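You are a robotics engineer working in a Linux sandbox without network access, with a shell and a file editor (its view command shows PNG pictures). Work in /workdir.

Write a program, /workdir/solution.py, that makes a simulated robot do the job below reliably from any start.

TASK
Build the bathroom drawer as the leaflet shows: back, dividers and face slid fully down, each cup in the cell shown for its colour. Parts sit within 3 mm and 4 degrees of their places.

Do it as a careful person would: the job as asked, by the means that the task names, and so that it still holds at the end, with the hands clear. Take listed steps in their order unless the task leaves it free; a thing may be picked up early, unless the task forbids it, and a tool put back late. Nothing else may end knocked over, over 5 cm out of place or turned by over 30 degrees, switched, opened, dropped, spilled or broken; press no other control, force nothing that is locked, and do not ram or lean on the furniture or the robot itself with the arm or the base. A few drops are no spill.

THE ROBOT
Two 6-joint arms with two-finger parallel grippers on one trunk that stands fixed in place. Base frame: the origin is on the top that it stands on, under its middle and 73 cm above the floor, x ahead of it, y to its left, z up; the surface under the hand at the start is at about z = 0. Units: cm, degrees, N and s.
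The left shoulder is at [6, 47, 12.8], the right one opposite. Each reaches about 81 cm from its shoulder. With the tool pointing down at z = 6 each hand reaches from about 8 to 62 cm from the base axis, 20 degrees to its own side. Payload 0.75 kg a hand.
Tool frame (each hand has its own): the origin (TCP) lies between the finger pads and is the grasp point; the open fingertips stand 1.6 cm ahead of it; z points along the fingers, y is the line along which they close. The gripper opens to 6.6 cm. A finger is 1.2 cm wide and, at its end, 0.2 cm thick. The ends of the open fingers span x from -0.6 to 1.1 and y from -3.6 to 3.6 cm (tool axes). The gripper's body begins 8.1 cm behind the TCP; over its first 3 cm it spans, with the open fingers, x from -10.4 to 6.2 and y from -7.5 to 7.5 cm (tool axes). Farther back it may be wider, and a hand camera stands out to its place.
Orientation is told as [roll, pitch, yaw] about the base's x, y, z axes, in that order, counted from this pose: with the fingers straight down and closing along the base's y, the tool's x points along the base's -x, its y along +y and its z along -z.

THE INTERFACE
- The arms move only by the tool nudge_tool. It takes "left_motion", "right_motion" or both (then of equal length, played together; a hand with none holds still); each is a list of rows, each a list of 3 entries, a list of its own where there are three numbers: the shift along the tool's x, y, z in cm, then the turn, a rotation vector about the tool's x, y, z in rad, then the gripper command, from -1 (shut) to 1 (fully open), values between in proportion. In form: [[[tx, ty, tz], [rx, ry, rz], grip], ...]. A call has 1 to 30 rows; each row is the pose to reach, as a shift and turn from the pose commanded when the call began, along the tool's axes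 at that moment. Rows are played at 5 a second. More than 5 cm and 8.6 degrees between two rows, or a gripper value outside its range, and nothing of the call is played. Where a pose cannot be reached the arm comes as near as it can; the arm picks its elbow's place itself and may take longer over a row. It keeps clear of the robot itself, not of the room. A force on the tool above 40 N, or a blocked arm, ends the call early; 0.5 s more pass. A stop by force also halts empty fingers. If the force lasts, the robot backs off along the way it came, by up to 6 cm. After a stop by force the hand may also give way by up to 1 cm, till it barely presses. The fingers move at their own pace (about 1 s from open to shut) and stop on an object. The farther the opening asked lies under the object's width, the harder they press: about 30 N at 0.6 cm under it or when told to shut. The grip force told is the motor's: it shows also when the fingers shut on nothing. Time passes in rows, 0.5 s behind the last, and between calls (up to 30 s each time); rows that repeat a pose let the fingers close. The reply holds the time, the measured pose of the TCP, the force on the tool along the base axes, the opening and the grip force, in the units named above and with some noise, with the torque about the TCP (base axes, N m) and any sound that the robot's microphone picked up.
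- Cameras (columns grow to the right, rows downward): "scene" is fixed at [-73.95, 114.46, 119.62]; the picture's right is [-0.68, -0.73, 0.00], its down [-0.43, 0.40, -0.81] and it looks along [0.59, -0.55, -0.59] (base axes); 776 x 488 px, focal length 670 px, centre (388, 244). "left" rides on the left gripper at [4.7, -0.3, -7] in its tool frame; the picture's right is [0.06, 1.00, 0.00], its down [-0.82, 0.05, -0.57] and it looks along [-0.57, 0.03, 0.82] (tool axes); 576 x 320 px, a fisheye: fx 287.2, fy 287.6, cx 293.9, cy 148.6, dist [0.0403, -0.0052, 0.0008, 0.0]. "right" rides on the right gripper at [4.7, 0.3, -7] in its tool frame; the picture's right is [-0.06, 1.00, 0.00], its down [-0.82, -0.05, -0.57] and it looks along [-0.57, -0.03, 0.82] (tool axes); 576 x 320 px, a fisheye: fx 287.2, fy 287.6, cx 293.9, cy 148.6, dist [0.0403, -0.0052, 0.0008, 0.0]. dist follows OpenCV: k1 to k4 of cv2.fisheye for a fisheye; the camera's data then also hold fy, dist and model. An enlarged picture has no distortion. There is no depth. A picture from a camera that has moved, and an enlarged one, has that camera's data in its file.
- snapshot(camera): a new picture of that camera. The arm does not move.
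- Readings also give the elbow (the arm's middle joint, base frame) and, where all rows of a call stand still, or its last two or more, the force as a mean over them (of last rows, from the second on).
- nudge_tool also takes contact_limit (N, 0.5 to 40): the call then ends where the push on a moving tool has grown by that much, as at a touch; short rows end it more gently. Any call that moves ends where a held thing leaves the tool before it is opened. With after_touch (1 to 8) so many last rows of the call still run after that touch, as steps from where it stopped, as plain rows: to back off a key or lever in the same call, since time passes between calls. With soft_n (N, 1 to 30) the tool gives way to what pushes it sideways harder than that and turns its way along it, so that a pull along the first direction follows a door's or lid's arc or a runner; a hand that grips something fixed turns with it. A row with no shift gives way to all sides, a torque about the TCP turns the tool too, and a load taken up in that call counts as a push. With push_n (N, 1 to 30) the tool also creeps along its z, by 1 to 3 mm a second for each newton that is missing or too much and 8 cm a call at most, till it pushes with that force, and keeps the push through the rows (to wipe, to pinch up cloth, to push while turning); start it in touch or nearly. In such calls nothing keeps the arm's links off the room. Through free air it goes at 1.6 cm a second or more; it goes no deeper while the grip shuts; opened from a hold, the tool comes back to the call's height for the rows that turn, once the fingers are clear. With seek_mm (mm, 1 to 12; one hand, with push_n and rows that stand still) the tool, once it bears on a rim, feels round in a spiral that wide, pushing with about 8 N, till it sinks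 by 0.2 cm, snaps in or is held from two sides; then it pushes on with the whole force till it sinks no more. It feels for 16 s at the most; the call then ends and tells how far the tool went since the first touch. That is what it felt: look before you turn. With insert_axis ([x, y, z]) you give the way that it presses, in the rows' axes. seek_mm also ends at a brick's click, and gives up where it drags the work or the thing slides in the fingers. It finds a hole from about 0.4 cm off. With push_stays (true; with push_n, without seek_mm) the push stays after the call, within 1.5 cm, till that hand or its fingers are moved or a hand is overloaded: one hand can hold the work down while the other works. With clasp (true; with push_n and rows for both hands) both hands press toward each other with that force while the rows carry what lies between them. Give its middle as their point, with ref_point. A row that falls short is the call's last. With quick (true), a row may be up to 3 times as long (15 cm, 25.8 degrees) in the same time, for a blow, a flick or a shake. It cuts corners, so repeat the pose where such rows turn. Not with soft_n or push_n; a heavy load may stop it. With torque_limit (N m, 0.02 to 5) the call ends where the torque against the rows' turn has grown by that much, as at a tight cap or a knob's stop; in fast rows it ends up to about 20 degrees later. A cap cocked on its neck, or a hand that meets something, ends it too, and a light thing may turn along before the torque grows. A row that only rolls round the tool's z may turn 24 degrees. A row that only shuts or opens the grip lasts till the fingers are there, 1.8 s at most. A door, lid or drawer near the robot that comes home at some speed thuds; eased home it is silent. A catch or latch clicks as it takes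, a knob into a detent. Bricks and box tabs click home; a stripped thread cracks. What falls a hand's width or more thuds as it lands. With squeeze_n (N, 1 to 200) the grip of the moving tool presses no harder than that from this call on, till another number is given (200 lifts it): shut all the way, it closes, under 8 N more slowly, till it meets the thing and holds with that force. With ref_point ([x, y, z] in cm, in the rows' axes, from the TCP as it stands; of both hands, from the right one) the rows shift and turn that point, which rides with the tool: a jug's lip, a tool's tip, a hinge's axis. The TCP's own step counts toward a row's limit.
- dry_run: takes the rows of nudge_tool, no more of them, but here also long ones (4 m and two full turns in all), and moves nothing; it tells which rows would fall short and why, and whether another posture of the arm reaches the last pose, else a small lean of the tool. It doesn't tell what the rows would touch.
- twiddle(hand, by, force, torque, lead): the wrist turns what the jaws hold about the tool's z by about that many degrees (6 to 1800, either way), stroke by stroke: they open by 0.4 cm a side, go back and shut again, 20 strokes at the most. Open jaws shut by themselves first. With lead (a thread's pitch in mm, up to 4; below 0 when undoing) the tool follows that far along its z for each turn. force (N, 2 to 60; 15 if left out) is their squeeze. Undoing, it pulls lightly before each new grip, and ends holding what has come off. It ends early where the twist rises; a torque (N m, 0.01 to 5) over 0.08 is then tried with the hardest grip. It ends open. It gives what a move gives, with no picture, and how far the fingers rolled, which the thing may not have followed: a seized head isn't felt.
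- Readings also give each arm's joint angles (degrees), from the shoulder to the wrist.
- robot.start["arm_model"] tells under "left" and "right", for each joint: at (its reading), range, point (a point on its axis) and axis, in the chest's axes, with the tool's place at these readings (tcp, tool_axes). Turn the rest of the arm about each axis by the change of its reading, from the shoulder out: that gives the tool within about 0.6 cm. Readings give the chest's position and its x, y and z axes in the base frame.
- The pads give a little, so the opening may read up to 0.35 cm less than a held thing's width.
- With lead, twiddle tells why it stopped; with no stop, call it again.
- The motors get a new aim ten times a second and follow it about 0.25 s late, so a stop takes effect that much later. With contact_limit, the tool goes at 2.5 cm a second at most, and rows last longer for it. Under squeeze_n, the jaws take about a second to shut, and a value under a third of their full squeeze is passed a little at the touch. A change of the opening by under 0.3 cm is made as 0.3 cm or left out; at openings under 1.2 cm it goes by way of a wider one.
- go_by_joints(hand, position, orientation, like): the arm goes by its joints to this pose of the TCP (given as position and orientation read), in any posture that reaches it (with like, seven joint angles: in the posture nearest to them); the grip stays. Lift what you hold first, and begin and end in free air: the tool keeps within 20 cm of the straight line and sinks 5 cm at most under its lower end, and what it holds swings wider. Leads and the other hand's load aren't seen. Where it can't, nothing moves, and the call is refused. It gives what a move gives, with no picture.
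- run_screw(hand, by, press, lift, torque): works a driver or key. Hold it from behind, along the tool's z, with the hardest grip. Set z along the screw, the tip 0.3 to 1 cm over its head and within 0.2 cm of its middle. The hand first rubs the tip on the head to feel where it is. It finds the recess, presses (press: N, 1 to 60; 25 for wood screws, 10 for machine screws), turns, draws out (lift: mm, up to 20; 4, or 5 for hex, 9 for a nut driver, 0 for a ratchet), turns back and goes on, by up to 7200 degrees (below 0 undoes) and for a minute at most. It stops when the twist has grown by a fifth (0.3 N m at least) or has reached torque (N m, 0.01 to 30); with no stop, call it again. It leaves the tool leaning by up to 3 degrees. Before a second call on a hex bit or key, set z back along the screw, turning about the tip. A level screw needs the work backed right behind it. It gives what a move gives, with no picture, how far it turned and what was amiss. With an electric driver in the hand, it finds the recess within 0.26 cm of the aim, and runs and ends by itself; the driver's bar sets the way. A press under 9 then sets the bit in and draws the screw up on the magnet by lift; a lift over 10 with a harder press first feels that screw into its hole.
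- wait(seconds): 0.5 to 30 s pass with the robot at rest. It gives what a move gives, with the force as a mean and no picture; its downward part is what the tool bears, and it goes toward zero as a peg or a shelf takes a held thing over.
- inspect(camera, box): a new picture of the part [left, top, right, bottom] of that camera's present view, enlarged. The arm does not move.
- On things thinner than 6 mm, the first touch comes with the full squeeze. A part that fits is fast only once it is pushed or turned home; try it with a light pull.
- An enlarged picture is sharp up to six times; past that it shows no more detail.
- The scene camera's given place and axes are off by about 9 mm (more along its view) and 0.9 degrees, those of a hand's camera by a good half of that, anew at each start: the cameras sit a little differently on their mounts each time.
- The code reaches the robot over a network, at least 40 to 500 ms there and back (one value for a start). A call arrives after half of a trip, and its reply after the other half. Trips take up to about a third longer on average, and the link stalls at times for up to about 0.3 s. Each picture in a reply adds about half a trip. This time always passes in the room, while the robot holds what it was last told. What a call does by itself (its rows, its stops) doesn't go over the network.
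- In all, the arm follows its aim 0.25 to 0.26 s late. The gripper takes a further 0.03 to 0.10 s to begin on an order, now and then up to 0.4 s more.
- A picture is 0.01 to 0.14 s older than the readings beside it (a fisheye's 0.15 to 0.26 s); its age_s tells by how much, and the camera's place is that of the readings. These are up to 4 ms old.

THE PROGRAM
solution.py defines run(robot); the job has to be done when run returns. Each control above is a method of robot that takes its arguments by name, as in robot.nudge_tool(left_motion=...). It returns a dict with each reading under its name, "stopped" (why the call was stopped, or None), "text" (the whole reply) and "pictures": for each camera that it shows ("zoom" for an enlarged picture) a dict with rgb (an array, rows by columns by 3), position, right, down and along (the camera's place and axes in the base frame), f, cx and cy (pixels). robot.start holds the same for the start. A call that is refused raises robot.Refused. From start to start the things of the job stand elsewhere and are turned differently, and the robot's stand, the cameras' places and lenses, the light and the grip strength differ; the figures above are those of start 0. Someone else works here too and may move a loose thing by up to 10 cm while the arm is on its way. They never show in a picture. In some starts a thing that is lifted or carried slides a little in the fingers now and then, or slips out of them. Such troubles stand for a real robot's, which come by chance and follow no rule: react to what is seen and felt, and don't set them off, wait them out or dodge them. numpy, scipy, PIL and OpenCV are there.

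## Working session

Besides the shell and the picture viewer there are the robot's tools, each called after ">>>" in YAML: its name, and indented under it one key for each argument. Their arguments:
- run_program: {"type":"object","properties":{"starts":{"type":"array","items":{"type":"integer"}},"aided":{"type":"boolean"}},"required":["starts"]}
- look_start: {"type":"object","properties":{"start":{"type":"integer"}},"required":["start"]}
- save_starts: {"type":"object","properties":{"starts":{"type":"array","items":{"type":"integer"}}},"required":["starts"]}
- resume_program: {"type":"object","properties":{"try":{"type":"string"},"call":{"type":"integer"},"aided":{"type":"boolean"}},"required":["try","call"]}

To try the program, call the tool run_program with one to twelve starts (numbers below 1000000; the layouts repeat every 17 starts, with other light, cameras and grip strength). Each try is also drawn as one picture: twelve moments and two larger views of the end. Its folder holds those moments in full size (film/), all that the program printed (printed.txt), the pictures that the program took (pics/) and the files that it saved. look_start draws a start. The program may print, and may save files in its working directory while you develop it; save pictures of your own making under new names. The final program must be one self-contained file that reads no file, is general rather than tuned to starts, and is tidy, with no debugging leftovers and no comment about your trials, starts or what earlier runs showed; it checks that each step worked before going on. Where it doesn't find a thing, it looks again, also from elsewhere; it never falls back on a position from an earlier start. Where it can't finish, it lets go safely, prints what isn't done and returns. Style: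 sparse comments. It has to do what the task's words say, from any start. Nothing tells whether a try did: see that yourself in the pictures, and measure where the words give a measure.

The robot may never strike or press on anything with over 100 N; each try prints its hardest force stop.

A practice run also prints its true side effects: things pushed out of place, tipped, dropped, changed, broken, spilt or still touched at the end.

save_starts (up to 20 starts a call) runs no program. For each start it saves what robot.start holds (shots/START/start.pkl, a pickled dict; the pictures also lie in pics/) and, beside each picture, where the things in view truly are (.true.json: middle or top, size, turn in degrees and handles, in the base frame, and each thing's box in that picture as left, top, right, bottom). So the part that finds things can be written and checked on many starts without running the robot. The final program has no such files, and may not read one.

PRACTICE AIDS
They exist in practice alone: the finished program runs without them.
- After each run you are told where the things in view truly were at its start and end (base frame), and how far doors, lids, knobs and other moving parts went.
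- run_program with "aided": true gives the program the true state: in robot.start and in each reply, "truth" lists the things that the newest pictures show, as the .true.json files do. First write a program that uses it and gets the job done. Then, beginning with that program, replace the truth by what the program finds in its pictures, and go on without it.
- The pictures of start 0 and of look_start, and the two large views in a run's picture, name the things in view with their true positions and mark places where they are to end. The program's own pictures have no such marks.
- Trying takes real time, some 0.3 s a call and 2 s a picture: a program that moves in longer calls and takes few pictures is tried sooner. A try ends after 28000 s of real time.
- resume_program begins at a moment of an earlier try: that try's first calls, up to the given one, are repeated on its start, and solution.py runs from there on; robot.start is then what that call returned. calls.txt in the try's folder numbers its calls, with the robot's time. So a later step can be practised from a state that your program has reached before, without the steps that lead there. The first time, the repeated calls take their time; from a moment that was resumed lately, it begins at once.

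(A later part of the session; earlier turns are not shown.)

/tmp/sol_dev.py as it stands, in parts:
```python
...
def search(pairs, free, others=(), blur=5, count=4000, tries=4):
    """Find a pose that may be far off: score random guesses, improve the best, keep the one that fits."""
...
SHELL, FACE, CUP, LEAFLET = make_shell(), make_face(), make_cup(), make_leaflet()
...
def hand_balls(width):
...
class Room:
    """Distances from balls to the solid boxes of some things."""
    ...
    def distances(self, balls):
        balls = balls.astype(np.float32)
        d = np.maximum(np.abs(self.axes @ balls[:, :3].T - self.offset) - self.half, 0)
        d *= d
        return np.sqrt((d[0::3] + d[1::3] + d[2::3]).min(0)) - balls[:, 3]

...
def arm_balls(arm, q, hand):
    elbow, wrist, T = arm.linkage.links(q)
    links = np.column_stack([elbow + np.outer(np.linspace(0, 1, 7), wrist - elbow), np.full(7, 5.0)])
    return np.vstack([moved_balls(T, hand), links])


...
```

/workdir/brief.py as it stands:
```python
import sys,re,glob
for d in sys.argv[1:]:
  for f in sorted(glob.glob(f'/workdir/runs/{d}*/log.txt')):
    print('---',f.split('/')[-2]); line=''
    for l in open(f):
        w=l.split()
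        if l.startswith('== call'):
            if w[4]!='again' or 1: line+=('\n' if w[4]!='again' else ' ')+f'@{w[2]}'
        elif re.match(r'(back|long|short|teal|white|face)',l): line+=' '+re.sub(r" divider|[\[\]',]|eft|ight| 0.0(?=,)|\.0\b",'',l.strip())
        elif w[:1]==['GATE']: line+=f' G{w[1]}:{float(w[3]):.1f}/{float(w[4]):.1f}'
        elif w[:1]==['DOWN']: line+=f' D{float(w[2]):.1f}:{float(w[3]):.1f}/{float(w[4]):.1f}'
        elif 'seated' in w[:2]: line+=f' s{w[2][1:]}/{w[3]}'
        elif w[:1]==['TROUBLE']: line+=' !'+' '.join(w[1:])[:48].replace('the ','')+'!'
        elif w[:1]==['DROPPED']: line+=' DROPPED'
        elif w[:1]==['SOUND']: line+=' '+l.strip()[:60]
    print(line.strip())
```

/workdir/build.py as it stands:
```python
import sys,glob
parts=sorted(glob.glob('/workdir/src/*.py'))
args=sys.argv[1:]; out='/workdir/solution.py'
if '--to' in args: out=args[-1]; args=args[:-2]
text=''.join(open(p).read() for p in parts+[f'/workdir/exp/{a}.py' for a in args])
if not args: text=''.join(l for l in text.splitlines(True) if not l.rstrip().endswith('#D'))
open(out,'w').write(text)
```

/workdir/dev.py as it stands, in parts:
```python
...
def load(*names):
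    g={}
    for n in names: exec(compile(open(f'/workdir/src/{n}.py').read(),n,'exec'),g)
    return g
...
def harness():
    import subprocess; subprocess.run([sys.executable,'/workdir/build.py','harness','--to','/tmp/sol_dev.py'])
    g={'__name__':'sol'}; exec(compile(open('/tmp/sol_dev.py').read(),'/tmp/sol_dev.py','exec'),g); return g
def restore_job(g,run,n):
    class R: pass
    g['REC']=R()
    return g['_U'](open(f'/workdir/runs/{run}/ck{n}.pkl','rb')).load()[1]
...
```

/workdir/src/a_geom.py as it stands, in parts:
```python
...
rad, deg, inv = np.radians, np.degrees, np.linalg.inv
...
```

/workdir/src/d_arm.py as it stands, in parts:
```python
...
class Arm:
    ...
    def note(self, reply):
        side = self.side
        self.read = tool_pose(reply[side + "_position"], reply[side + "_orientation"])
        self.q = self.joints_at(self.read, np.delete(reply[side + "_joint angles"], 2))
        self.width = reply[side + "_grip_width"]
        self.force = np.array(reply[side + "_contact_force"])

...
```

>>> run_program:
  starts: [34,35,36,37,38,39,40,44,46,47,48,62]

```text
start 34: the program ran to its end; ended at 1772 s after 695 calls; force stops 0; side effects: none; picture: runs/018_start34/film.png
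truly, at the start (base frame, cm): drawer shell middle [26.2, 1.2, 4.7], turned 80.0 degrees; drawer back middle [31.5, -24.8, 4.4], turned 0.0 degrees; long divider middle [31.5, -16.0, 3.5], turned 0.0 degrees; long divider middle [31.5, -20.3, 3.5], turned 0.0 degrees; short divider middle [33.5, 23.0, 3.5], turned 0.0 degrees; short divider middle [33.5, 27.0, 3.5], turned 0.0 degrees; short divider middle [33.5, 31.0, 3.5], turned 0.0 degrees; square cup middle [23.9, 44.5, 4.0], turned 149.0 degrees; square cup middle [11.2, 20.2, 2.5], turned -177.0 degrees; square cup middle [36.0, 40.3, 4.3], turned -154.0 degrees; square cup middle [17.7, 27.6, 4.3], turned -13.0 degrees; bathroom drawer face middle [27.2, -39.9, 2.3], turned -26.0 degrees; leaflet middle [56.8, 42.0, 13.3], turned -90.0 degrees; drawer kit board middle [31.5, 4.0, 1.4], turned -90.0 degrees
truly, at the end (base frame, cm): drawer shell middle [26.3, 1.5, 4.7], turned 80.0 degrees; drawer back middle [17.2, 3.0, 5.0], turned -100.0 degrees; long divider middle [29.3, 1.0, 4.1], turned -100.0 degrees; long divider middle [23.3, 2.0, 4.1], turned -100.0 degrees; short divider middle [26.3, 1.5, 4.1], turned -10.0 degrees; short divider middle [25.3, -4.5, 4.1], turned -10.0 degrees; short divider middle [27.3, 7.4, 4.1], turned 170.0 degrees; square cup middle [32.8, 3.4, 4.9], turned 80.0 degrees; square cup middle [28.0, 10.5, 4.9], turned 81.0 degrees; square cup middle [19.9, -0.7, 4.9], turned -9.0 degrees; square cup middle [24.8, -7.5, 4.9], turned -10.0 degrees; bathroom drawer face middle [38.2, -0.4, 6.0], turned 80.0 degrees; leaflet middle [56.8, 42.0, 13.3], turned -90.0 degrees
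Not done: cup is not fully down | calls 695 pics 191 t 1771.5 real 3217 cpu 482

start 35: the program ran to its end; ended at 2057 s after 699 calls; force stops 0; side effects: none; picture: runs/018_start35/film.png
truly, at the start (base frame, cm): drawer shell middle [30.1, 4.5, 4.7], turned -11.0 degrees; drawer back middle [31.5, -24.8, 4.4], turned 0.0 degrees; long divider middle [31.5, -16.0, 3.5], turned 0.0 degrees; long divider middle [31.5, -20.3, 3.5], turned 0.0 degrees; short divider middle [33.5, 23.0, 3.5], turned 0.0 degrees; short divider middle [33.5, 27.0, 3.5], turned 0.0 degrees; short divider middle [33.5, 31.0, 3.5], turned 0.0 degrees; square cup middle [19.6, 42.9, 4.3], turned 88.0 degrees; square cup middle [35.3, 38.5, 4.3], turned -90.0 degrees; square cup middle [42.9, 38.5, 4.3], turned -90.0 degrees; square cup middle [17.0, 24.5, 4.3], turned 39.0 degrees; bathroom drawer face middle [31.6, -41.3, 2.0], turned -10.0 degrees; leaflet middle [56.8, 42.0, 13.3], turned -90.0 degrees; drawer kit board middle [31.5, 4.0, 1.4], turned -90.0 degrees
truly, at the end (base frame, cm): drawer shell middle [30.2, 4.4, 4.7], turned -11.0 degrees; drawer back middle [31.9, 13.5, 5.0], turned -11.0 degrees; long divider middle [30.8, 7.3, 4.1], turned -11.0 degrees; long divider middle [29.6, 1.4, 4.1], turned -11.0 degrees; short divider middle [30.2, 4.4, 4.1], turned 79.0 degrees; short divider middle [24.3, 5.5, 4.1], turned 79.0 degrees; short divider middle [36.1, 3.2, 4.1], turned -101.0 degrees; square cup middle [32.1, -2.2, 4.9], turned 170.0 degrees; square cup middle [28.3, 10.9, 4.9], turned -10.0 degrees; square cup middle [39.1, 2.7, 4.9], turned -12.0 degrees; square cup middle [21.3, 6.1, 4.9], turned -8.0 degrees; bathroom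 drawer face middle [27.9, -7.4, 6.0], turned -11.0 degrees; leaflet middle [56.8, 42.0, 13.3], turned -90.0 degrees
TROUBLE no free way for the right arm | TROUBLE the long divider keeps catching | The drawer is built. | calls 699 pics 189 t 2057.1 real 3480 cpu 508

start 36: the program ran to its end; ended at 2095 s after 763 calls; force stops 0; side effects: none; picture: runs/018_start36/film.png
truly, at the start (base frame, cm): drawer shell middle [30.6, 3.6, 4.7], turned -18.0 degrees; drawer back middle [31.5, -24.8, 4.4], turned 0.0 degrees; long divider middle [31.5, -16.0, 3.5], turned 0.0 degrees; long divider middle [31.5, -20.3, 3.5], turned 0.0 degrees; short divider middle [33.5, 23.0, 3.5], turned 0.0 degrees; short divider middle [33.5, 27.0, 3.5], turned 0.0 degrees; short divider middle [33.5, 31.0, 3.5], turned 0.0 degrees; square cup middle [18.4, 32.2, 4.3], turned 79.0 degrees; square cup middle [36.0, 35.7, 4.3], turned 14.0 degrees; square cup middle [19.3, 24.1, 4.3], turned 51.0 degrees; square cup middle [22.6, 40.8, 4.3], turned -94.0 degrees; bathroom drawer face middle [31.5, -31.3, 6.0], turned 0.0 degrees; drawer kit board middle [31.5, 4.0, 1.4], turned -90.0 degrees; leaflet middle [56.8, 42.0, 13.3], turned -90.0 degrees
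truly, at the end (base frame, cm): drawer shell middle [30.7, 3.5, 4.7], turned -18.0 degrees; drawer back middle [33.6, 12.1, 5.0], turned 162.0 degrees; long divider middle [31.6, 6.3, 4.1], turned -18.0 degrees; long divider middle [29.7, 0.5, 4.1], turned -18.0 degrees; short divider middle [30.7, 3.4, 4.1], turned 71.0 degrees; short divider middle [24.9, 5.3, 4.1], turned 72.0 degrees; short divider middle [36.4, 1.5, 4.1], turned -108.0 degrees; square cup middle [22.2, 6.1, 4.9], turned 161.0 degrees; square cup middle [29.7, 10.1, 4.9], turned 72.0 degrees; square cup middle [39.3, 0.7, 4.9], turned -109.0 degrees; square cup middle [31.7, -3.3, 4.9], turned -18.0 degrees; bathroom drawer face middle [26.9, -8.0, 6.0], turned -18.0 degrees; leaflet middle [56.8, 42.0, 13.3], turned -90.0 degrees
TROUBLE the left arm was stopped: stopped in row 15 (left hand): the h | DROPPED short divider [33.28 31.49 13.46] | TROUBLE the short divider cannot be put in as it is held | The drawer is built. | calls 763 pics 196 t 2094.7 real 3346 cpu 427

start 37: the program ran to its end; ended at 1519 s after 605 calls; force stops 0; side effects: none; picture: runs/018_start37/film.png
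truly, at the start (base frame, cm): drawer shell middle [25.5, -2.8, 4.7], turned 164.0 degrees; drawer back middle [31.5, -34.8, 4.4], turned 0.0 degrees; long divider middle [31.5, -26.0, 3.5], turned 0.0 degrees; long divider middle [31.5, -30.3, 3.5], turned 0.0 degrees; short divider middle [33.5, 13.0, 3.5], turned 0.0 degrees; short divider middle [33.5, 17.0, 3.5], turned 0.0 degrees; short divider middle [33.5, 21.0, 3.5], turned 0.0 degrees; square cup middle [17.3, 17.0, 4.3], turned -6.0 degrees; square cup middle [18.4, 38.9, 2.5], turned -18.0 degrees; square cup middle [42.9, 28.5, 4.3], turned -90.0 degrees; square cup middle [27.7, 28.5, 4.3], turned -90.0 degrees; bathroom drawer face middle [34.5, -44.4, 6.0], turned 0.0 degrees; leaflet middle [56.8, 32.0, 13.3], turned -90.0 degrees; drawer kit board middle [31.5, -6.0, 1.4], turned -90.0 degrees
truly, at the end (base frame, cm): drawer shell middle [25.5, -2.7, 4.7], turned 164.0 degrees; drawer back middle [23.0, -11.5, 5.0], turned 164.0 degrees; long divider middle [24.7, -5.5, 4.1], turned 164.0 degrees; long divider middle [26.3, 0.3, 4.1], turned -16.0 degrees; short divider middle [25.5, -2.6, 4.1], turned -106.0 degrees; short divider middle [31.3, -4.3, 4.1], turned -106.0 degrees; short divider middle [19.7, -0.9, 4.1], turned -106.0 degrees; square cup middle [34.2, -5.0, 4.9], turned 162.0 degrees; square cup middle [18.4, 38.9, 2.5], turned -18.0 degrees; square cup middle [16.9, 0.0, 4.9], turned 166.0 degrees; square cup middle [24.4, 4.0, 4.9], turned 163.0 degrees; bathroom drawer face middle [34.5, -44.3, 6.0], turned 0.0 degrees; leaflet middle [56.8, 32.0, 13.3], turned -90.0 degrees
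TROUBLE the cup is not where it was | TROUBLE the left arm was stopped: it fell short | TROUBLE the left arm was stopped: stopped in row 12 (left hand): the a | TROUBLE the left arm was stopped: it fell short | TROUBLE the left arm was stopped: it fell short | Not done: white cup, face (the left arm was stopped: it fell short) | calls 605 pics 157 t 1518.5 real 2728 cpu 406

start 38: the program ran to its end; ended at 1816 s after 756 calls; force stops 0; side effects: none; picture: runs/018_start38/film.png
truly, at the start (base frame, cm): drawer shell middle [29.7, -4.6, 4.7], turned 21.0 degrees; drawer back middle [31.5, -34.8, 4.4], turned 0.0 degrees; long divider middle [31.5, -26.0, 3.5], turned 0.0 degrees; long divider middle [31.5, -30.3, 3.5], turned 0.0 degrees; short divider middle [33.5, 13.0, 3.5], turned 0.0 degrees; short divider middle [33.5, 17.0, 3.5], turned 0.0 degrees; short divider middle [33.5, 21.0, 3.5], turned 0.0 degrees; square cup middle [20.4, 17.2, 4.3], turned 8.0 degrees; square cup middle [35.3, 28.5, 4.3], turned -90.0 degrees; square cup middle [42.9, 28.5, 4.3], turned -90.0 degrees; square cup middle [19.5, 38.4, 2.5], turned -73.0 degrees; bathroom drawer face middle [31.5, -41.3, 6.0], turned 0.0 degrees; leaflet middle [56.8, 32.0, 13.3], turned -90.0 degrees; drawer kit board middle [31.5, -6.0, 1.4], turned -90.0 degrees
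truly, at the end (base frame, cm): drawer shell middle [29.7, -4.7, 4.7], turned 20.0 degrees; drawer back middle [26.5, 3.9, 5.0], turned -160.0 degrees; long divider middle [28.7, -1.9, 4.1], turned 20.0 degrees; long divider middle [30.8, -7.6, 4.1], turned 20.0 degrees; short divider middle [29.8, -4.8, 4.1], turned -70.0 degrees; short divider middle [24.1, -6.9, 4.1], turned 110.0 degrees; short divider middle [35.4, -2.7, 4.1], turned 110.0 degrees; square cup middle [21.2, -7.8, 4.9], turned 110.0 degrees; square cup middle [24.8, -0.2, 4.9], turned 20.0 degrees; square cup middle [38.2, -1.5, 4.9], turned 23.0 degrees; square cup middle [34.6, -9.3, 4.9], turned -160.0 degrees; bathroom drawer face middle [34.0, -16.0, 6.0], turned 20.0 degrees; leaflet middle [56.8, 32.0, 13.3], turned -90.0 degrees; drawer kit board middle [31.5, -6.0, 1.4], turned -90.0 degrees
TROUBLE the short divider keeps catching | Not done: back is not fully down | calls 756 pics 208 t 1816.0 real 3203 cpu 414

start 39: the program ran to its end; ended at 1764 s after 674 calls; force stops 0; side effects: none; picture: runs/018_start39/film.png
truly, at the start (base frame, cm): drawer shell middle [36.2, 7.9, 4.7], turned -4.0 degrees; drawer back middle [31.5, -24.8, 4.4], turned 0.0 degrees; long divider middle [31.5, -16.0, 3.5], turned 0.0 degrees; long divider middle [31.5, -20.3, 3.5], turned 0.0 degrees; short divider middle [33.5, 23.0, 3.5], turned 0.0 degrees; short divider middle [33.5, 27.0, 3.5], turned 0.0 degrees; short divider middle [33.5, 31.0, 3.5], turned 0.0 degrees; square cup middle [13.9, 31.4, 3.7], turned -81.0 degrees; square cup middle [14.6, 22.6, 3.9], turned -20.0 degrees; square cup middle [42.9, 38.5, 4.3], turned -90.0 degrees; square cup middle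 [33.5, 37.7, 4.3], turned -157.0 degrees; bathroom drawer face middle [31.5, -31.3, 6.0], turned 0.0 degrees; drawer kit board middle [31.5, 4.0, 1.4], turned -90.0 degrees; leaflet middle [56.8, 42.0, 13.3], turned -90.0 degrees
truly, at the end (base frame, cm): drawer shell middle [36.3, 7.8, 4.7], turned -4.0 degrees; drawer back middle [37.0, 17.0, 5.0], turned -4.0 degrees; long divider middle [36.0, 4.7, 4.1], turned -4.0 degrees; long divider middle [36.5, 10.8, 4.1], turned -4.0 degrees; short divider middle [36.3, 7.7, 4.1], turned 86.0 degrees; short divider middle [30.2, 8.2, 4.1], turned 86.0 degrees; short divider middle [42.3, 7.3, 4.1], turned 86.0 degrees; square cup middle [38.8, 1.4, 4.9], turned -4.0 degrees; square cup middle [45.3, 7.1, 4.9], turned 83.0 degrees; square cup middle [33.8, 13.9, 4.9], turned -4.0 degrees; square cup middle [27.3, 8.5, 4.9], turned 175.0 degrees; bathroom drawer face middle [35.4, -4.3, 6.0], turned -4.0 degrees; leaflet middle [56.8, 42.0, 13.3], turned -90.0 degrees
TROUBLE no free way for the right arm | TROUBLE no free way for the right arm | The drawer is built. | calls 674 pics 182 t 1764.1 real 3057 cpu 412

start 40: the program ran to its end; ended at 1757 s after 666 calls; force stops 0; side effects: none; picture: runs/018_start40/film.png
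truly, at the start (base frame, cm): drawer shell middle [36.5, -8.9, 4.7], turned -95.0 degrees; drawer back middle [31.5, -34.8, 4.4], turned 0.0 degrees; long divider middle [31.5, -26.0, 3.5], turned 0.0 degrees; long divider middle [31.5, -30.3, 3.5], turned 0.0 degrees; short divider middle [33.5, 13.0, 3.5], turned 0.0 degrees; short divider middle [33.5, 17.0, 3.5], turned 0.0 degrees; short divider middle [33.5, 21.0, 3.5], turned 0.0 degrees; square cup middle [18.4, 7.4, 4.3], turned 14.0 degrees; square cup middle [11.8, 17.1, 2.5], turned 14.0 degrees; square cup middle [42.9, 28.5, 4.3], turned -90.0 degrees; square cup middle [20.4, 30.5, 4.3], turned 12.0 degrees; bathroom drawer face middle [31.5, -41.3, 6.0], turned 0.0 degrees; drawer kit board middle [31.5, -6.0, 1.4], turned -90.0 degrees; leaflet middle [56.8, 32.0, 13.3], turned -90.0 degrees
truly, at the end (base frame, cm): drawer shell middle [36.4, -8.9, 4.7], turned -95.0 degrees; drawer back middle [45.6, -9.7, 5.0], turned -95.0 degrees; long divider middle [33.4, -8.5, 4.1], turned -95.0 degrees; long divider middle [39.4, -9.1, 4.1], turned 85.0 degrees; short divider middle [36.9, -2.8, 4.1], turned -5.0 degrees; short divider middle [36.4, -8.8, 4.1], turned -5.0 degrees; short divider middle [35.9, -14.8, 4.1], turned -5.0 degrees; square cup middle [30.1, -11.2, 4.9], turned -96.0 degrees; square cup middle [35.5, -17.7, 4.9], turned 175.0 degrees; square cup middle [42.5, -6.5, 4.9], turned -95.0 degrees; square cup middle [37.2, 0.1, 4.9], turned 83.0 degrees; bathroom drawer face middle [24.4, -7.8, 6.0], turned -95.0 degrees; leaflet middle [56.8, 32.0, 13.3], turned -90.0 degrees
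The drawer is built. | calls 666 pics 173 t 1756.8 real 2863 cpu 354

start 44: the program ran to its end; ended at 1764 s after 698 calls; force stops 7, the hardest at 51 N; side effects: none; picture: runs/018_start44/film.png
truly, at the start (base frame, cm): drawer shell middle [38.2, 2.2, 4.7], turned -81.0 degrees; drawer back middle [31.5, -24.8, 4.4], turned 0.0 degrees; long divider middle [31.5, -16.0, 3.5], turned 0.0 degrees; long divider middle [31.5, -20.3, 3.5], turned 0.0 degrees; short divider middle [33.5, 23.0, 3.5], turned 0.0 degrees; short divider middle [33.5, 27.0, 3.5], turned 0.0 degrees; short divider middle [33.5, 31.0, 3.5], turned 0.0 degrees; square cup middle [14.1, 12.3, 3.8], turned -13.0 degrees; square cup middle [34.0, 37.9, 4.3], turned -62.0 degrees; square cup middle [42.7, 48.5, 2.5], turned 174.0 degrees; square cup middle [23.6, 40.6, 4.3], turned -49.0 degrees; bathroom drawer face middle [31.5, -31.3, 6.0], turned 0.0 degrees; leaflet middle [56.8, 42.0, 13.3], turned -90.0 degrees; drawer kit board middle [31.5, 4.0, 1.4], turned -90.0 degrees
truly, at the end (base frame, cm): drawer shell middle [38.2, 2.2, 4.7], turned -81.0 degrees; drawer back middle [47.2, 3.5, 5.0], turned 99.0 degrees; long divider middle [35.1, 1.6, 4.1], turned -81.0 degrees; long divider middle [41.1, 2.6, 4.1], turned 99.0 degrees; short divider middle [38.1, 2.1, 4.1], turned 9.0 degrees; short divider middle [37.2, 8.1, 4.1], turned 9.0 degrees; short divider middle [39.0, -3.8, 4.1], turned -171.0 degrees; square cup middle [36.9, 11.2, 4.9], turned -81.0 degrees; square cup middle [43.6, 6.0, 4.9], turned 97.0 degrees; square cup middle [42.7, 48.5, 2.5], turned 174.0 degrees; square cup middle [32.7, -1.8, 4.9], turned 97.0 degrees; bathroom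 drawer face middle [31.5, -31.2, 6.0], turned 0.0 degrees; leaflet middle [56.8, 42.0, 13.3], turned -90.0 degrees
TROUBLE the left arm was stopped: stopped in row 5 (left hand): the fo | TROUBLE the left arm was stopped: stopped in row 6 (left hand): the fo | TROUBLE the left arm was stopped: stopped in row 12 (left hand): the f | TROUBLE the left arm was stopped: stopped in row 5 (left hand): the fo | TROUBLE the left arm was stopped: stopped in row 13 (left hand): the a | Not done: white cup, face (the left arm was stopped: stopped in row 11 (left hand): the arm was blocked (hand on something outside); the commanded pose is now the measured one) | calls 698 pics 184 t 1763.6 real 2939 cpu 366

start 46: the program ran to its end; ended at 2091 s after 840 calls; force stops 0; side effects: none; picture: runs/018_start46/film.png
truly, at the start (base frame, cm): drawer shell middle [25.4, -6.7, 4.7], turned -86.0 degrees; drawer back middle [31.3, -34.3, 4.4], turned 0.0 degrees; long divider middle [31.3, -25.5, 3.5], turned 0.0 degrees; long divider middle [31.3, -29.8, 3.5], turned 0.0 degrees; short divider middle [33.3, 13.5, 3.5], turned 0.0 degrees; short divider middle [33.3, 17.5, 3.5], turned 0.0 degrees; short divider middle [33.4, 21.5, 3.5], turned 0.0 degrees; square cup middle [18.3, 38.6, 2.5], turned 73.0 degrees; square cup middle [17.9, 19.2, 4.3], turned -114.0 degrees; square cup middle [34.8, 26.5, 4.3], turned -17.0 degrees; square cup middle [27.6, 29.0, 4.3], turned -90.0 degrees; bathroom drawer face middle [31.3, -40.7, 6.0], turned 0.0 degrees; drawer kit board middle [31.3, -5.5, 1.4], turned -90.0 degrees; leaflet middle [56.8, 32.0, 13.3], turned -90.0 degrees
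truly, at the end (base frame, cm): drawer shell middle [25.4, -6.6, 4.7], turned -86.0 degrees; drawer back middle [34.5, -6.1, 5.0], turned -86.0 degrees; long divider middle [28.4, -6.4, 4.1], turned -86.0 degrees; long divider middle [22.3, -6.8, 4.1], turned -86.0 degrees; short divider middle [25.4, -6.6, 4.1], turned 3.0 degrees; short divider middle [25.0, -0.6, 4.1], turned 4.0 degrees; short divider middle [25.7, -12.7, 4.1], turned 4.0 degrees; square cup middle [19.6, -10.0, 4.9], turned -85.0 degrees; square cup middle [31.2, -3.3, 4.9], turned 3.0 degrees; square cup middle [25.9, -15.5, 4.9], turned 3.0 degrees; square cup middle [24.7, 2.3, 4.9], turned 4.0 degrees; bathroom drawer face middle [13.3, -7.4, 6.0], turned -86.0 degrees; leaflet middle [56.8, 32.0, 13.3], turned -90.0 degrees
TROUBLE the short divider keeps catching | TROUBLE the left arm was stopped: it fell short | TROUBLE the left arm was stopped: it fell short | TROUBLE the cup does not slide down | The drawer is built. | calls 840 pics 231 t 2091.0 real 3596 cpu 484

start 47: the program ran to its end; ended at 2120 s after 859 calls; force stops 0; side effects: none; picture: runs/018_start47/film.png
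truly, at the start (base frame, cm): drawer shell middle [31.0, 1.7, 4.7], turned -18.0 degrees; drawer back middle [30.4, -24.7, 4.4], turned -1.0 degrees; long divider middle [30.5, -15.9, 3.5], turned -1.0 degrees; long divider middle [30.5, -20.2, 3.5], turned -1.0 degrees; short divider middle [33.2, 23.1, 3.5], turned -1.0 degrees; short divider middle [33.2, 27.1, 3.5], turned -1.0 degrees; short divider middle [33.3, 31.1, 3.5], turned -1.0 degrees; square cup middle [22.9, 41.2, 4.3], turned 56.0 degrees; square cup middle [34.6, 42.6, 4.3], turned -79.0 degrees; square cup middle [42.8, 38.4, 4.3], turned -91.0 degrees; square cup middle [16.3, 22.5, 4.3], turned 165.0 degrees; bathroom drawer face middle [25.8, -40.9, 2.3], turned -40.0 degrees; drawer kit board middle [30.9, 4.1, 1.4], turned -91.0 degrees; leaflet middle [56.8, 42.0, 13.3], turned -90.0 degrees
truly, at the end (base frame, cm): drawer shell middle [31.1, 1.6, 4.7], turned -18.0 degrees; drawer back middle [33.9, 10.3, 5.0], turned -18.0 degrees; long divider middle [32.1, 4.3, 4.1], turned 162.0 degrees; long divider middle [30.2, -1.4, 4.1], turned -18.0 degrees; short divider middle [31.1, 1.5, 4.1], turned -109.0 degrees; short divider middle [25.4, 3.4, 4.1], turned 72.0 degrees; short divider middle [36.9, -0.4, 4.1], turned -108.0 degrees; square cup middle [22.6, 4.3, 4.9], turned 164.0 degrees; square cup middle [30.2, 8.1, 4.9], turned -18.0 degrees; square cup middle [39.7, -1.3, 4.9], turned -108.0 degrees; square cup middle [32.0, -5.1, 4.9], turned 161.0 degrees; bathroom drawer face middle [27.3, -10.0, 6.0], turned -18.0 degrees; leaflet middle [56.8, 42.0, 13.3], turned -90.0 degrees
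TROUBLE the long divider keeps catching | The drawer is built. | calls 859 pics 243 t 2120.3 real 3685 cpu 542

start 48: the program ran to its end; ended at 1717 s after 677 calls; force stops 0; side effects: none; picture: runs/018_start48/film.png
truly, at the start (base frame, cm): drawer shell middle [33.6, 7.2, 4.7], turned 94.0 degrees; drawer back middle [31.5, -24.8, 4.4], turned 0.0 degrees; long divider middle [31.5, -16.0, 3.5], turned 0.0 degrees; long divider middle [31.5, -20.3, 3.5], turned 0.0 degrees; short divider middle [33.5, 23.0, 3.5], turned 0.0 degrees; short divider middle [33.5, 27.0, 3.5], turned 0.0 degrees; short divider middle [33.5, 31.0, 3.5], turned 0.0 degrees; square cup middle [14.1, 27.3, 3.7], turned -97.0 degrees; square cup middle [19.2, 41.7, 4.3], turned -15.0 degrees; square cup middle [42.9, 38.5, 4.3], turned -90.0 degrees; square cup middle [26.5, 41.2, 4.3], turned -91.0 degrees; bathroom drawer face middle [31.5, -31.3, 6.0], turned 0.0 degrees; leaflet middle [56.8, 42.0, 13.3], turned -90.0 degrees; drawer kit board middle [31.5, 4.0, 1.4], turned -90.0 degrees
truly, at the end (base frame, cm): drawer shell middle [33.5, 7.2, 4.7], turned 94.0 degrees; drawer back middle [24.4, 6.7, 5.0], turned -86.0 degrees; long divider middle [30.6, 7.0, 4.1], turned 94.0 degrees; long divider middle [36.6, 7.4, 4.1], turned 94.0 degrees; short divider middle [33.2, 13.2, 4.1], turned -176.0 degrees; short divider middle [33.6, 7.2, 4.1], turned -176.0 degrees; short divider middle [34.0, 1.2, 4.1], turned 4.0 degrees; square cup middle [34.3, -1.9, 4.9], turned -177.0 degrees; square cup middle [33.2, 16.2, 4.9], turned 94.0 degrees; square cup middle [27.6, 3.9, 4.9], turned 94.0 degrees; square cup middle [39.4, 10.5, 4.9],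 turned 95.0 degrees; bathroom drawer face middle [45.7, 8.0, 6.0], turned 94.0 degrees; leaflet middle [56.8, 42.0, 13.3], turned -90.0 degrees
The drawer is built. | calls 677 pics 186 t 1716.9 real 2975 cpu 390

start 62: the program ran to its end; ended at 1782 s after 688 calls; force stops 0; side effects: none; picture: runs/018_start62/film.png
truly, at the start (base frame, cm): drawer shell middle [33.6, 4.0, 4.7], turned -90.0 degrees; drawer back middle [31.5, -24.8, 4.4], turned 0.0 degrees; long divider middle [31.5, -16.0, 3.5], turned 0.0 degrees; long divider middle [31.5, -20.3, 3.5], turned 0.0 degrees; short divider middle [33.5, 23.0, 3.5], turned 0.0 degrees; short divider middle [33.5, 27.0, 3.5], turned 0.0 degrees; short divider middle [33.5, 31.0, 3.5], turned 0.0 degrees; square cup middle [14.3, 10.7, 3.8], turned -77.0 degrees; square cup middle [35.3, 38.5, 4.3], turned -90.0 degrees; square cup middle [42.9, 38.5, 4.3], turned -90.0 degrees; square cup middle [26.4, 48.4, 2.5], turned -75.0 degrees; bathroom drawer face middle [31.5, -31.3, 6.0], turned 0.0 degrees; drawer kit board middle [31.5, 4.0, 1.4], turned -90.0 degrees; leaflet middle [56.8, 42.0, 13.3], turned -90.0 degrees
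truly, at the end (base frame, cm): drawer shell middle [33.6, 4.0, 4.7], turned -90.0 degrees; drawer back middle [42.8, 4.0, 5.0], turned -90.0 degrees; long divider middle [36.6, 4.0, 4.1], turned 90.0 degrees; long divider middle [30.5, 4.0, 4.1], turned 90.0 degrees; short divider middle [33.5, 3.9, 4.1], turned 180.0 degrees; short divider middle [33.6, 10.0, 4.1], turned 0.0 degrees; short divider middle [33.6, -2.1, 4.1], turned 0.0 degrees; square cup middle [33.6, 12.9, 4.9], turned 0.0 degrees; square cup middle [39.4, 7.1, 4.9], turned 90.0 degrees; square cup middle [33.5, -5.0, 4.9], turned -93.0 degrees; square cup middle [27.4, 1.0, 4.9], turned 180.0 degrees; bathroom drawer face middle [21.5, 4.0, 6.0], turned -90.0 degrees; leaflet middle [56.8, 42.0, 13.3], turned -90.0 degrees
TROUBLE the cup does not show in the hand | TROUBLE the cup does not show in the hand | The drawer is built. | calls 688 pics 191 t 1781.5 real 3037 cpu 397
```

```bash
cd /workdir && python brief.py 018_start37 018_start44 | grep -v "^@[0-9]* \(back\|long\|short\)" | cut -c1-1100; grep -h STOP runs/018_start44/log.txt runs/018_start37/log.txt | cut -c1-190
```

```text
--- 018_start37
@50
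@388 teal cup 1.9 (l 0.5 5.8 24) G4.5:3.8/3.8 D0.9:0.2/0.3 s.60/0.12
@430 teal cup 0.9 (l 0 6 0) G4.5:3.7/3.7 D0.6:-0.0/0.0 s.56/-0.10
@472 white cup 0.9 (l 0 6 0) G4.5:3.7/3.7 D0.3:0.3/0.4 s.53/-0.00
@514 white cup 2.7 (l -0.5 5.8 24) !cup is not where it was! @522 !left arm was stopped: it fell short! @524 !left arm was stopped: stopped in row 12 (lef! @527 white cup 6.6 (l -0.6 1.6 110) (r 0 6 0) !left arm was stopped: it fell short! @538 white cup 8.1 (l -0.9 5.6 48) !left arm was stopped: it fell short! @546 white cup 12.8 (l -0.4 1.4 135) (r 0 6 0) !left arm was stopped: it fell short! @559 white cup 13.8 (l -0.6 1.8 90) (r 0 6.5 0) !left arm was stopped: it fell short! @566 white cup 16.7 (l -0.6 1.8 90) (r 0 6.5 0) !left arm was stopped: it fell short! @572 white cup 18.1 (l -0.5 5.8 24) !left arm was stopped: it fell short! @578 white cup 21 (l -0.6 4.4 110) (r 0 6 0) !left arm was stopped: it fell short! @589 white cup 24 (l -0.9 5.6 48) !left arm was stopped: it fell short! @596 white cup 25.2 (l -0.6 1.8 90) (r 0 6.5 0) !left arm was stopped: it fell short! @602
--- 018_start44
@51
@497 teal cup 1.5 (l 0.2 5.9 12) G4.5:3.7/3.8 D0.6:0.1/0.2 s.65/-0.11
@539 teal cup 0.9 (l 0 6 0) G4.5:3.7/3.8 D1.2:0.2/0.3 s.68/0.01
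@582 white cup 1.6 (l 0.2 5.9 12) G4.5:3.5/3.5 D0.9:0.2/0.2 s.67/-0.06
@638 white cup 4.6 (l -0.9 5.6 48) !left arm was stopped: stopped in row 5 (left! @644 !left arm was stopped: stopped in row 6 (left! @647 !left arm was stopped: stopped in row 12 (lef! @650 !left arm was stopped: stopped in row 5 (left! @653 !left arm was stopped: stopped in row 13 (lef! @656 !left arm was stopped: stopped in row 7 (left! @659 !left arm was stopped: stopped in row 6 (left! @662 !left arm was stopped: stopped in row 5 (left! @665 white cup 4.6 (l -0.9 5.6 48) !left arm was stopped: stopped in row 6 (left! @671 white cup 4.6 (l -0.9 5.6 48) !left arm was stopped: stopped in row 4 (left! @681 white cup 4.7 (l -0.9 5.6 48) !left arm was stopped: stopped in row 18 (lef! @688 white cup 4.7 (l -0.9 5.6 48) !left arm was stopped: stopped in row 11 (lef! @694
  STOP 643 nudge_tool stopped in row 5 (left hand): the force on the tool passed its limit at 46 N (the readings are from after the stop); the commanded pose is now the measured one
  STOP 646 nudge_tool stopped in row 6 (left hand): the force on the tool passed its limit at 47 N (the readings are from after the stop); the commanded pose is now the measured one
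  STOP 649 nudge_tool stopped in row 12 (left hand): the force on the tool passed its limit at 46 N (the readings are from after the stop); the commanded pose is now the measured one
  STOP 652 nudge_tool stopped in row 5 (left hand): the force on the tool passed its limit at 40 N (the readings are from after the stop); the commanded pose is now the measured one
  STOP 655 nudge_tool stopped in row 13 (left hand): the arm was blocked (hand on something outside); the commanded pose is now the measured one
  STOP 658 nudge_tool stopped in row 7 (left hand): the arm was blocked (hand on something outside); the commanded pose is now the measured one
  STOP 661 nudge_tool stopped in row 6 (left hand): the force on the tool passed its limit at 40 N (the readings are from after the stop); the commanded pose is now the measured one
  STOP 664 nudge_tool stopped in row 5 (left hand): the force on the tool passed its limit at 51 N (the readings are from after the stop); the commanded pose is now the measured one
  STOP 670 nudge_tool stopped in row 6 (left hand): the force on the tool passed its limit at 44 N (the readings are from after the stop); the commanded pose is now the measured one
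  STOP 680 nudge_tool stopped in row 4 (left hand): the arm was blocked; the commanded pose is now the measured one
  STOP 687 nudge_tool stopped in row 18 (left hand): the arm was blocked (hand on something outside); the commanded pose is now the measured one
  STOP 693 nudge_tool stopped in row 11 (left hand): the arm was blocked (hand on something outside); the commanded pose is now the measured one
  STOP 526 nudge_tool stopped in row 12 (left hand): the arm was blocked (forearm on something outside); the commanded pose is now the measured one
```

```bash
cd /workdir && python brief.py 018_start3[45689] 018_start4[0678] 018_start62 | grep -E '^---|!|G[0-9.]+:[^G]*G[0-9.]+:[^G]*G|cup.*G.*G' | cut -c1-520
```

```text
--- 018_start34
@558 white cup 2.2 (l -0.5 5.8 24) G4.5:4.3/4.9 G4.5:3.7/3.8 D0.6:0.3/0.4 s.63/0.02
--- 018_start35
@137 long 6.7 (r 4.4 3.6 24) (l -4.4 3.6 24) !no free way for right arm! @169 long 1 (l -4.2 -0 3.5 25) G6.4:5.8/5.9 G5.8:5.2/5.2 D0.0:-0.0/0.4 s.82/0.05
@203 long 0.6 (r -1.6 3.6 0) G6.4:5.5/6.4 G6.4:5.5/6.4 G6.4:6.3/6.3 G6.4:6.2/6.3 !long divider keeps catching! @278 long 0.2 (r -1.7 -0.2 3.7 7) G6.4:5.7/5.8 G5.8:5.1/5.1 D0.0:0.2/0.2 s.86/0.06
--- 018_start36
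@371 short 2 (l -4.7 3.6 12) !left arm was stopped: stopped in row 15 (lef! @386 DROPPED short 9.8 (l -4.7 1.4 2.2 90) (r 4.7 3.6 12) !short divider cannot be put in as it is held! @443 short 9.7 (r 4.4 3.8 12) (l -4.7 0.9 180) (r 0 3.6 12) G6.4:5.9/6.1 G6.4:5.7/6.0 G2.2:1.3/1.6 D0.0:0.4/0.5 s.69/0.12
--- 018_start38
@332 short 0.7 (l 0 3.6 12) G6.4:5.5/6.4 G6.4:5.5/6.2 G6.4:5.8/6.1 G6.4:5.3/6.5 !short divider keeps catching! @414 short 9.6 (l 0.1 0.1 3.6 2) (r -4.7 0.9 180) (l 0 3.6 12) G6.4:5.9/6.3 G6.4:5.6/6.4 G6.4:5.7/5.9 G2.2:1.5/1.6 D0.0:0.1/0.1 s.80/0.04
--- 018_start39
@72 back 8.3 (r -6.3 5.5 24) (l 4 5.5 12) !no free way for right arm! @103 back 0.8 (l 3.9 5.5 12) G6.4:5.7/5.7 G5.8:4.8/5.0 D0.0:0.1/0.2 s.95/0.04
@146 long 6.7 (r 4.4 3.6 24) (l -4.4 3.6 24) !no free way for right arm! @179 long 1 (l -4.4 -0 3.6 24) G6.4:5.8/5.8 G5.8:4.9/5.1 D0.0:1.2/2.0 D0.0:0.1/0.6 D0.0:0.4/0.5 s.86/0.01
@226 long 3.1 (r -4.4 3.6 24) G6.4:5.4/6.1 G6.4:4.9/6.1 G6.4:5.4/5.6 G5.8:4.8/5.0 D0.0:0.3/0.4 s.86/0.05
--- 018_start40
--- 018_start46
@223 short 1.6 (l 0 3.6 12) G6.4:5.4/5.5 G2.2:2.2/2.2 G2.2:1.7/1.8 G2.2:2.2/2.2 G2.2:2.1/2.3 !short divider keeps catching! @323 short 1.6 (l -0 -0.1 3.5 14) G6.4:5.4/5.5 G2.2:1.0/1.0 D0.0:-0.1/0.0 s.83/0.14
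@535 teal cup 5 (l -0.7 6.3 36) !left arm was stopped: it fell short! @542 teal cup 7 (l -0.6 1.6 110) (r 0 6 0) !left arm was stopped: it fell short! @555 teal cup 13.4 (l -0.4 1.4 135) (r 0 6 0) G4.5:3.8/3.8 D0.9:0.1/0.2 s.58/-0.00
@673 white cup 2.8 (l 0.7 5.7 36) G4.5:3.1/3.2 D0.3:0.5/0.6 D0.3:0.5/0.6 D0.3:0.5/0.6 D0.3:0.5/0.6 !cup does not slide down! @744 white cup 2.2 (l 0.5 -0.1 5.2 33) G4.5:3.6/3.6 D1.2:0.2/0.2 s.60/0.17
--- 018_start47
@161 long 4.1 (r -1.6 3.6 36) G6.4:6.2/6.3 G6.4:6.0/6.3 G6.4:5.5/6.2 G6.4:5.5/6.4 !long divider keeps catching! @276 long 2.4 (r -1.7 0.1 3.6 41) G6.4:5.8/6.1 G6.4:5.7/6.2 G6.4:5.7/5.8 G5.8:5.0/5.0 D0.0:0.1/0.1 s.87/0.02
@504 short 0.7 (l 0 3.6 12) G6.4:5.9/6.3 G6.4:5.6/5.7 G2.2:1.6/1.8 G2.2:1.3/1.4 D0.0:0.4/0.6 D0.0:0.2/0.3 s.80/0.04
--- 018_start48
--- 018_start62
@389 teal cup 1.1 (l 0.2 5.9 12) G4.5:3.6/3.6 !cup does not show in hand! @427 teal cup 1 (l 0.2 -0 6 12) G4.5:3.7/3.8 !cup does not show in hand! @455 teal cup 1 (l 0.1 0.1 5.9 12) G4.5:3.7/3.8 D0.6:0.1/0.1 s.89/-0.17
@569 white cup 1.7 (l 0 0.2 5.9 12) G4.5:4.1/4.1 G4.5:3.6/3.7 D0.6:0.1/0.2 s.27/0.03 s.89/0.01
```

```bash
cd /workdir && cat > /tmp/q.py <<'E'
import pickle,numpy as np,sys,re
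run,a,b=sys.argv[1],int(sys.argv[2]),int(sys.argv[3]); side=sys.argv[4]
start,log,X=pickle.load(open(f'/workdir/runs/{run}/rec.pkl','rb'))
for n in range(a,min(b,len(log))):
    name,kw,r=log[n]
    if name=='nudge_tool' and side+'_motion' in kw:
        m=re.search(r'out of reach[^|\n]*',r['text'])
        print(n+1,len(kw[side+'_motion']),np.round(r[side+'_position'],1),np.round(r[side+'_orientation']),np.round(r[side+'_joint angles']),r[side+'_contact_force'],(r['stopped'] or '')[:60],m.group(0)[48:150] if m else '')
E
cp /tmp/q.py calls.py; python calls.py 018_start44 638 660 left; python calls.py 018_start37 514 548 left; ls runs/018_start44/film runs/018_start44/d | tail -8 | tr '\n' ' '
```

```text
640 19 [44.3 52.8 11.9] [   1.  -21. -117.] [ -17.   17.    0.   91.   16.   86. -137.] [4.2, 0.9, -0.5]  
643 30 [45.9 54.2 13. ] [-28.  20.  34.] [-25.  19.   0.  90.  31.  86.   8.] [8.4, -1.6, 17.3]  
644 8 [46.9 53.4 13.7] [-26.  25.  45.] [-24.  19.   0.  89.  33.  86.  20.] [0.0, 0.0, 0.1] stopped in row 5 (left hand): the force on the tool passed i 
647 13 [47.6 52.6 15.3] [-34.  29.  50.] [-26.  17.   0.  92.  42.  84.  23.] [-4.2, -0.8, 2.8] stopped in row 6 (left hand): the force on the tool passed i 
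650 14 [45.4 54.7 14.4] [-59.   5.  34.] [-36.  13.   0. 109.  60.  78. -25.] [-2.4, -1.6, 0.2] stopped in row 12 (left hand): the force on the tool passed  
653 6 [44.2 54.9 14.2] [-60.   2.  24.] [-37.  16.   0. 106.  58.  85. -33.] [-1.5, -0.2, 1.3] stopped in row 5 (left hand): the force on the tool passed i 
656 30 [45.9 53.1 16.6] [-38.  31.  57.] [-30.  10.   0. 102.  49.  80.  24.] [0.0, -0.6, 1.4] stopped in row 13 (left hand): the arm was blocked (hand on  
659 15 [46.6 53.1 17.6] [-40.  36.  62.] [-31.  10.   0. 102.  53.  79.  29.] [-0.2, -0.1, 3.3] stopped in row 7 (left hand): the arm was blocked (hand on s 
516 29 [26.7 39.1  8.9] [-51.  23. -70.] [ 11.  17.   0. 112.  11. 104. -51.] [3.3, -1.0, -1.0]  
519 20 [21.1 46.5  6.2] [  -7.  -65. -103.] [ -37.   13.    0.  138.   29.   90. -162.] [1.8, 1.4, -1.9]  
520 2 [21.2 46.5  6.2] [  -7.  -65. -103.] [ -37.   13.    0.  138.   29.   90. -162.] [3.1, 0.4, -0.5]  
524 18 [21.1 46.6  6.6] [-28. -60. -79.] [ -37.   11.    0.  138.   28.   91. -149.] [2.3, 0.8, -2.7]  row 4 (row 4: the arm would meet the robot's body; short by 0.3 cm and 8.0 degrees)
527 13 [25.4 45.1  8. ] [-62. -18. -63.] [-15.  18.   0. 120.  20. 102. -96.] [-0.2, -0.1, -0.4] stopped in row 12 (left hand): the arm was blocked (forearm  
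530 11 [22.1 44.6  9.2] [-49.  16. -24.] [-21.  -0.   0. 135.  24.  92. -48.] [2.2, 1.4, -0.8]  
533 30 [19.  36.   9.4] [  9. -19.  62.] [ 55. -18.   0. 138. -13.  77. 123.] [1.8, -1.5, 0.2]  
534 4 [17.9 35.9  8.8] [  0. -24.  72.] [ 63. -19.   0. 142. -17.  76. 142.] [2.1, -1.9, 0.9]  
535 2 [17.8 35.8  8.8] [  0. -24.  72.] [ 64. -19.   0. 142. -17.  76. 142.] [1.4, -1.2, -0.6]  
538 5 [18.1 36.5  7.2] [  0. -24.  72.] [ 62. -18.   0. 144. -18.  72. 142.] [0.0, -0.4, 2.4]  row 3 (row 3: the arm would meet the robot's body; short by 0.5 cm and 0.0 degrees)
540 6 [17.5 35.4 10.6] [  1. -24.  72.] [ 65. -20.   0. 139. -16.  81. 142.] [0.4, -0.2, -2.1]  
542 30 [22.1 40.1 11.5] [-24.  13. -60.] [ 15. -12.   0. 130.   8.  88. -44.] [-3.7, 0.3, -0.8]  
543 17 [23.1 43.1  9.8] [ -24.  -37. -108.] [  -9.   -2.    0.  131.   19.   91. -131.] [0.1, -0.5, 1.4]  
546 30 [20.6 44.6  8.4] [-15.  39.  43.] [-25. -12.   0. 143.  25.  83.  12.] [2.5, 1.1, -0.6]  row 28 (row 28: the arm would meet the robot's body; short by 0.1 cm and 5.0 degrees)
04_297s.png 05_422s.png 06_580s.png 07_803s.png 08_1098s.png 09_1294s.png 10_1513s.png 11_1764s.png 
```

View /workdir/runs/018_start44/film.png

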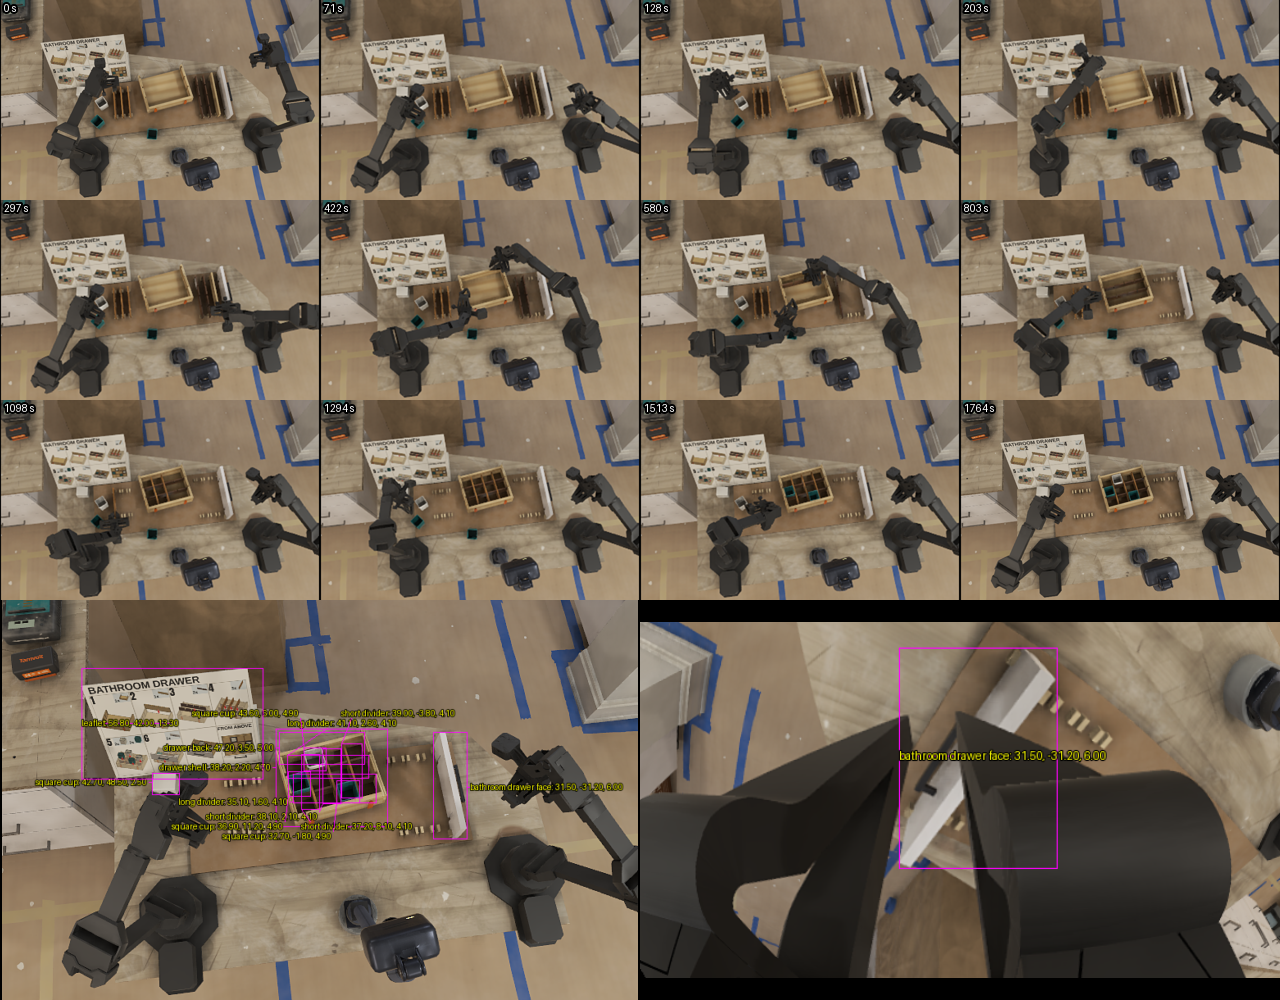

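```bash
cd /workdir && cat > /tmp/q.py <<'E'
import sys; sys.path[:0]=['/workdir']
from dev import *
g=harness(); globals().update({k:v for k,v in g.items() if not k.startswith('__')})
run='018_start44'; job=restore_job(g,run,638)
start,log,X=pickle.load(open(f'runs/{run}/rec.pkl','rb'))
L=[t for t in job.things if t.body is LEAFLET][0]; print(L.T)
for n in (642,643,646,649,652,655,658,661,664,670,680,687,693):
    r=log[n][2]
    if 'left_position' not in r: continue
    job.left.note(r); hb0=hand_balls(round(job.left.width,1)); hb=arm_balls(job.left,job.left.q,hb0)
    d=Room([L]).distances(hb); k=d.argmin()
    Tl=inv(job.left.tool)@L.T
    print(n+1,round(float(d[k]),1),hb0[k].round(1) if k<len(hb0) else 'link',hb[k,:3].round(1),'normal in tool',Tl[:3,2].round(2),'plane dist',(Tl[:3,2]@-Tl[:3,3]).round(1),r['left_contact_force'],r['left_moment'])
E
python /tmp/q.py; grep -m3 "leaflet" runs/018_start44/log.txt
```

```text
[[-0.005  0.505 -0.863 47.681]
 [-1.     0.001  0.007 42.144]
 [ 0.004  0.863  0.505  0.264]
 [ 0.     0.     0.     1.   ]]
643 2.7 [ -9.3  -1.1 -10.7   2. ] [53.6 64.6 19. ] normal in tool [ 0.83  0.35 -0.44] plane dist 7.9 [8.4, -1.6, 17.3] [2.16, -0.79, -1.41]
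644 3.3 [ -9.3  -1.1 -10.7   2. ] [53.1 65.1 19. ] normal in tool [ 0.74  0.49 -0.46] plane dist 7.4 [0.0, 0.0, 0.1] [-0.01, 0.01, 0.03]
647 4.5 [ -9.3  -1.1 -10.7   2. ] [52.  65.7 19.2] normal in tool [ 0.71  0.47 -0.52] plane dist 7.6 [-4.2, -0.8, 2.8] [0.68, -0.17, 0.43]
650 7.6 [-0.1  3.1  1.5  0.1] [44.9 54.9 10.7] normal in tool [ 0.76 -0.1  -0.65] plane dist 9.1 [-2.4, -1.6, 0.2] [0.03, -0.06, 0.01]
653 7.4 [ -9.3   1.1 -10.7   2. ] [48.7 67.7 18. ] normal in tool [ 0.81 -0.22 -0.55] plane dist 10.1 [-1.5, -0.2, 1.3] [0.36, -0.08, 0.11]
656 7.1 [-0.1 -3.1  1.5  0.1] [49.  51.7 16.9] normal in tool [ 0.64  0.47 -0.61] plane dist 9.8 [0.0, -0.6, 1.4] [0.07, 0.01, 0.0]
659 6.9 [-0.1 -3.1  1.5  0.1] [49.9 52.1 17.9] normal in tool [ 0.6   0.49 -0.63] plane dist 9.6 [-0.2, -0.1, 3.3] [0.42, 0.11, 0.32]
662 7.5 [ -9.3  -1.1 -10.7   2. ] [50.  68.6 19.6] normal in tool [ 0.79  0.31 -0.53] plane dist 9.9 [-0.9, 0.3, 2.0] [0.28, -0.05, 0.0]
665 7.2 [ -9.3  -1.1 -10.7   2. ] [50.1 68.1 19.4] normal in tool [ 0.78  0.34 -0.53] plane dist 9.7 [-2.3, -1.2, 0.2] [0.09, 0.01, 0.01]
671 8.5 [-0.1 -3.1  1.5  0.1] [46.2 53.1 14.8] normal in tool [ 0.69  0.24 -0.69] plane dist 10.6 [1.9, 0.7, 3.1] [0.41, -0.04, 0.24]
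681 1.8 [-1.3 -6.1 -9.4  2. ] [50.6 58.8 12.6] normal in tool [ 0.39  0.87 -0.31] plane dist 6.7 [-1.1, -1.3, -2.1] [0.1, -0.02, 0.0]
688 6.5 [ 0.8 -3.4  1.5  0.1] [43.3 55.6  5.7] normal in tool [-0.35  0.79 -0.5 ] plane dist 10.4 [-3.2, -1.2, 0.5] [-0.17, 0.18, -0.32]
694 6.8 [ 0.8 -3.4  1.5  0.1] [42.7 56.5  5.2] normal in tool [-0.41  0.77 -0.48] plane dist 10.6 [-6.5, -2.5, 1.2] [-0.18, 0.23, -0.33]
  leaflet None 0.32 [52.5 62.1  0.3]
  leaflet 32 0.62 [47.6 42.   0.3]
  #1 leaflet 0.64 [ 0.44  0.44 -0.11 -0.13 -0.35 -0.36 -0.36 -0.36 -0.36 -0.37 -0.37 -0.37]
```

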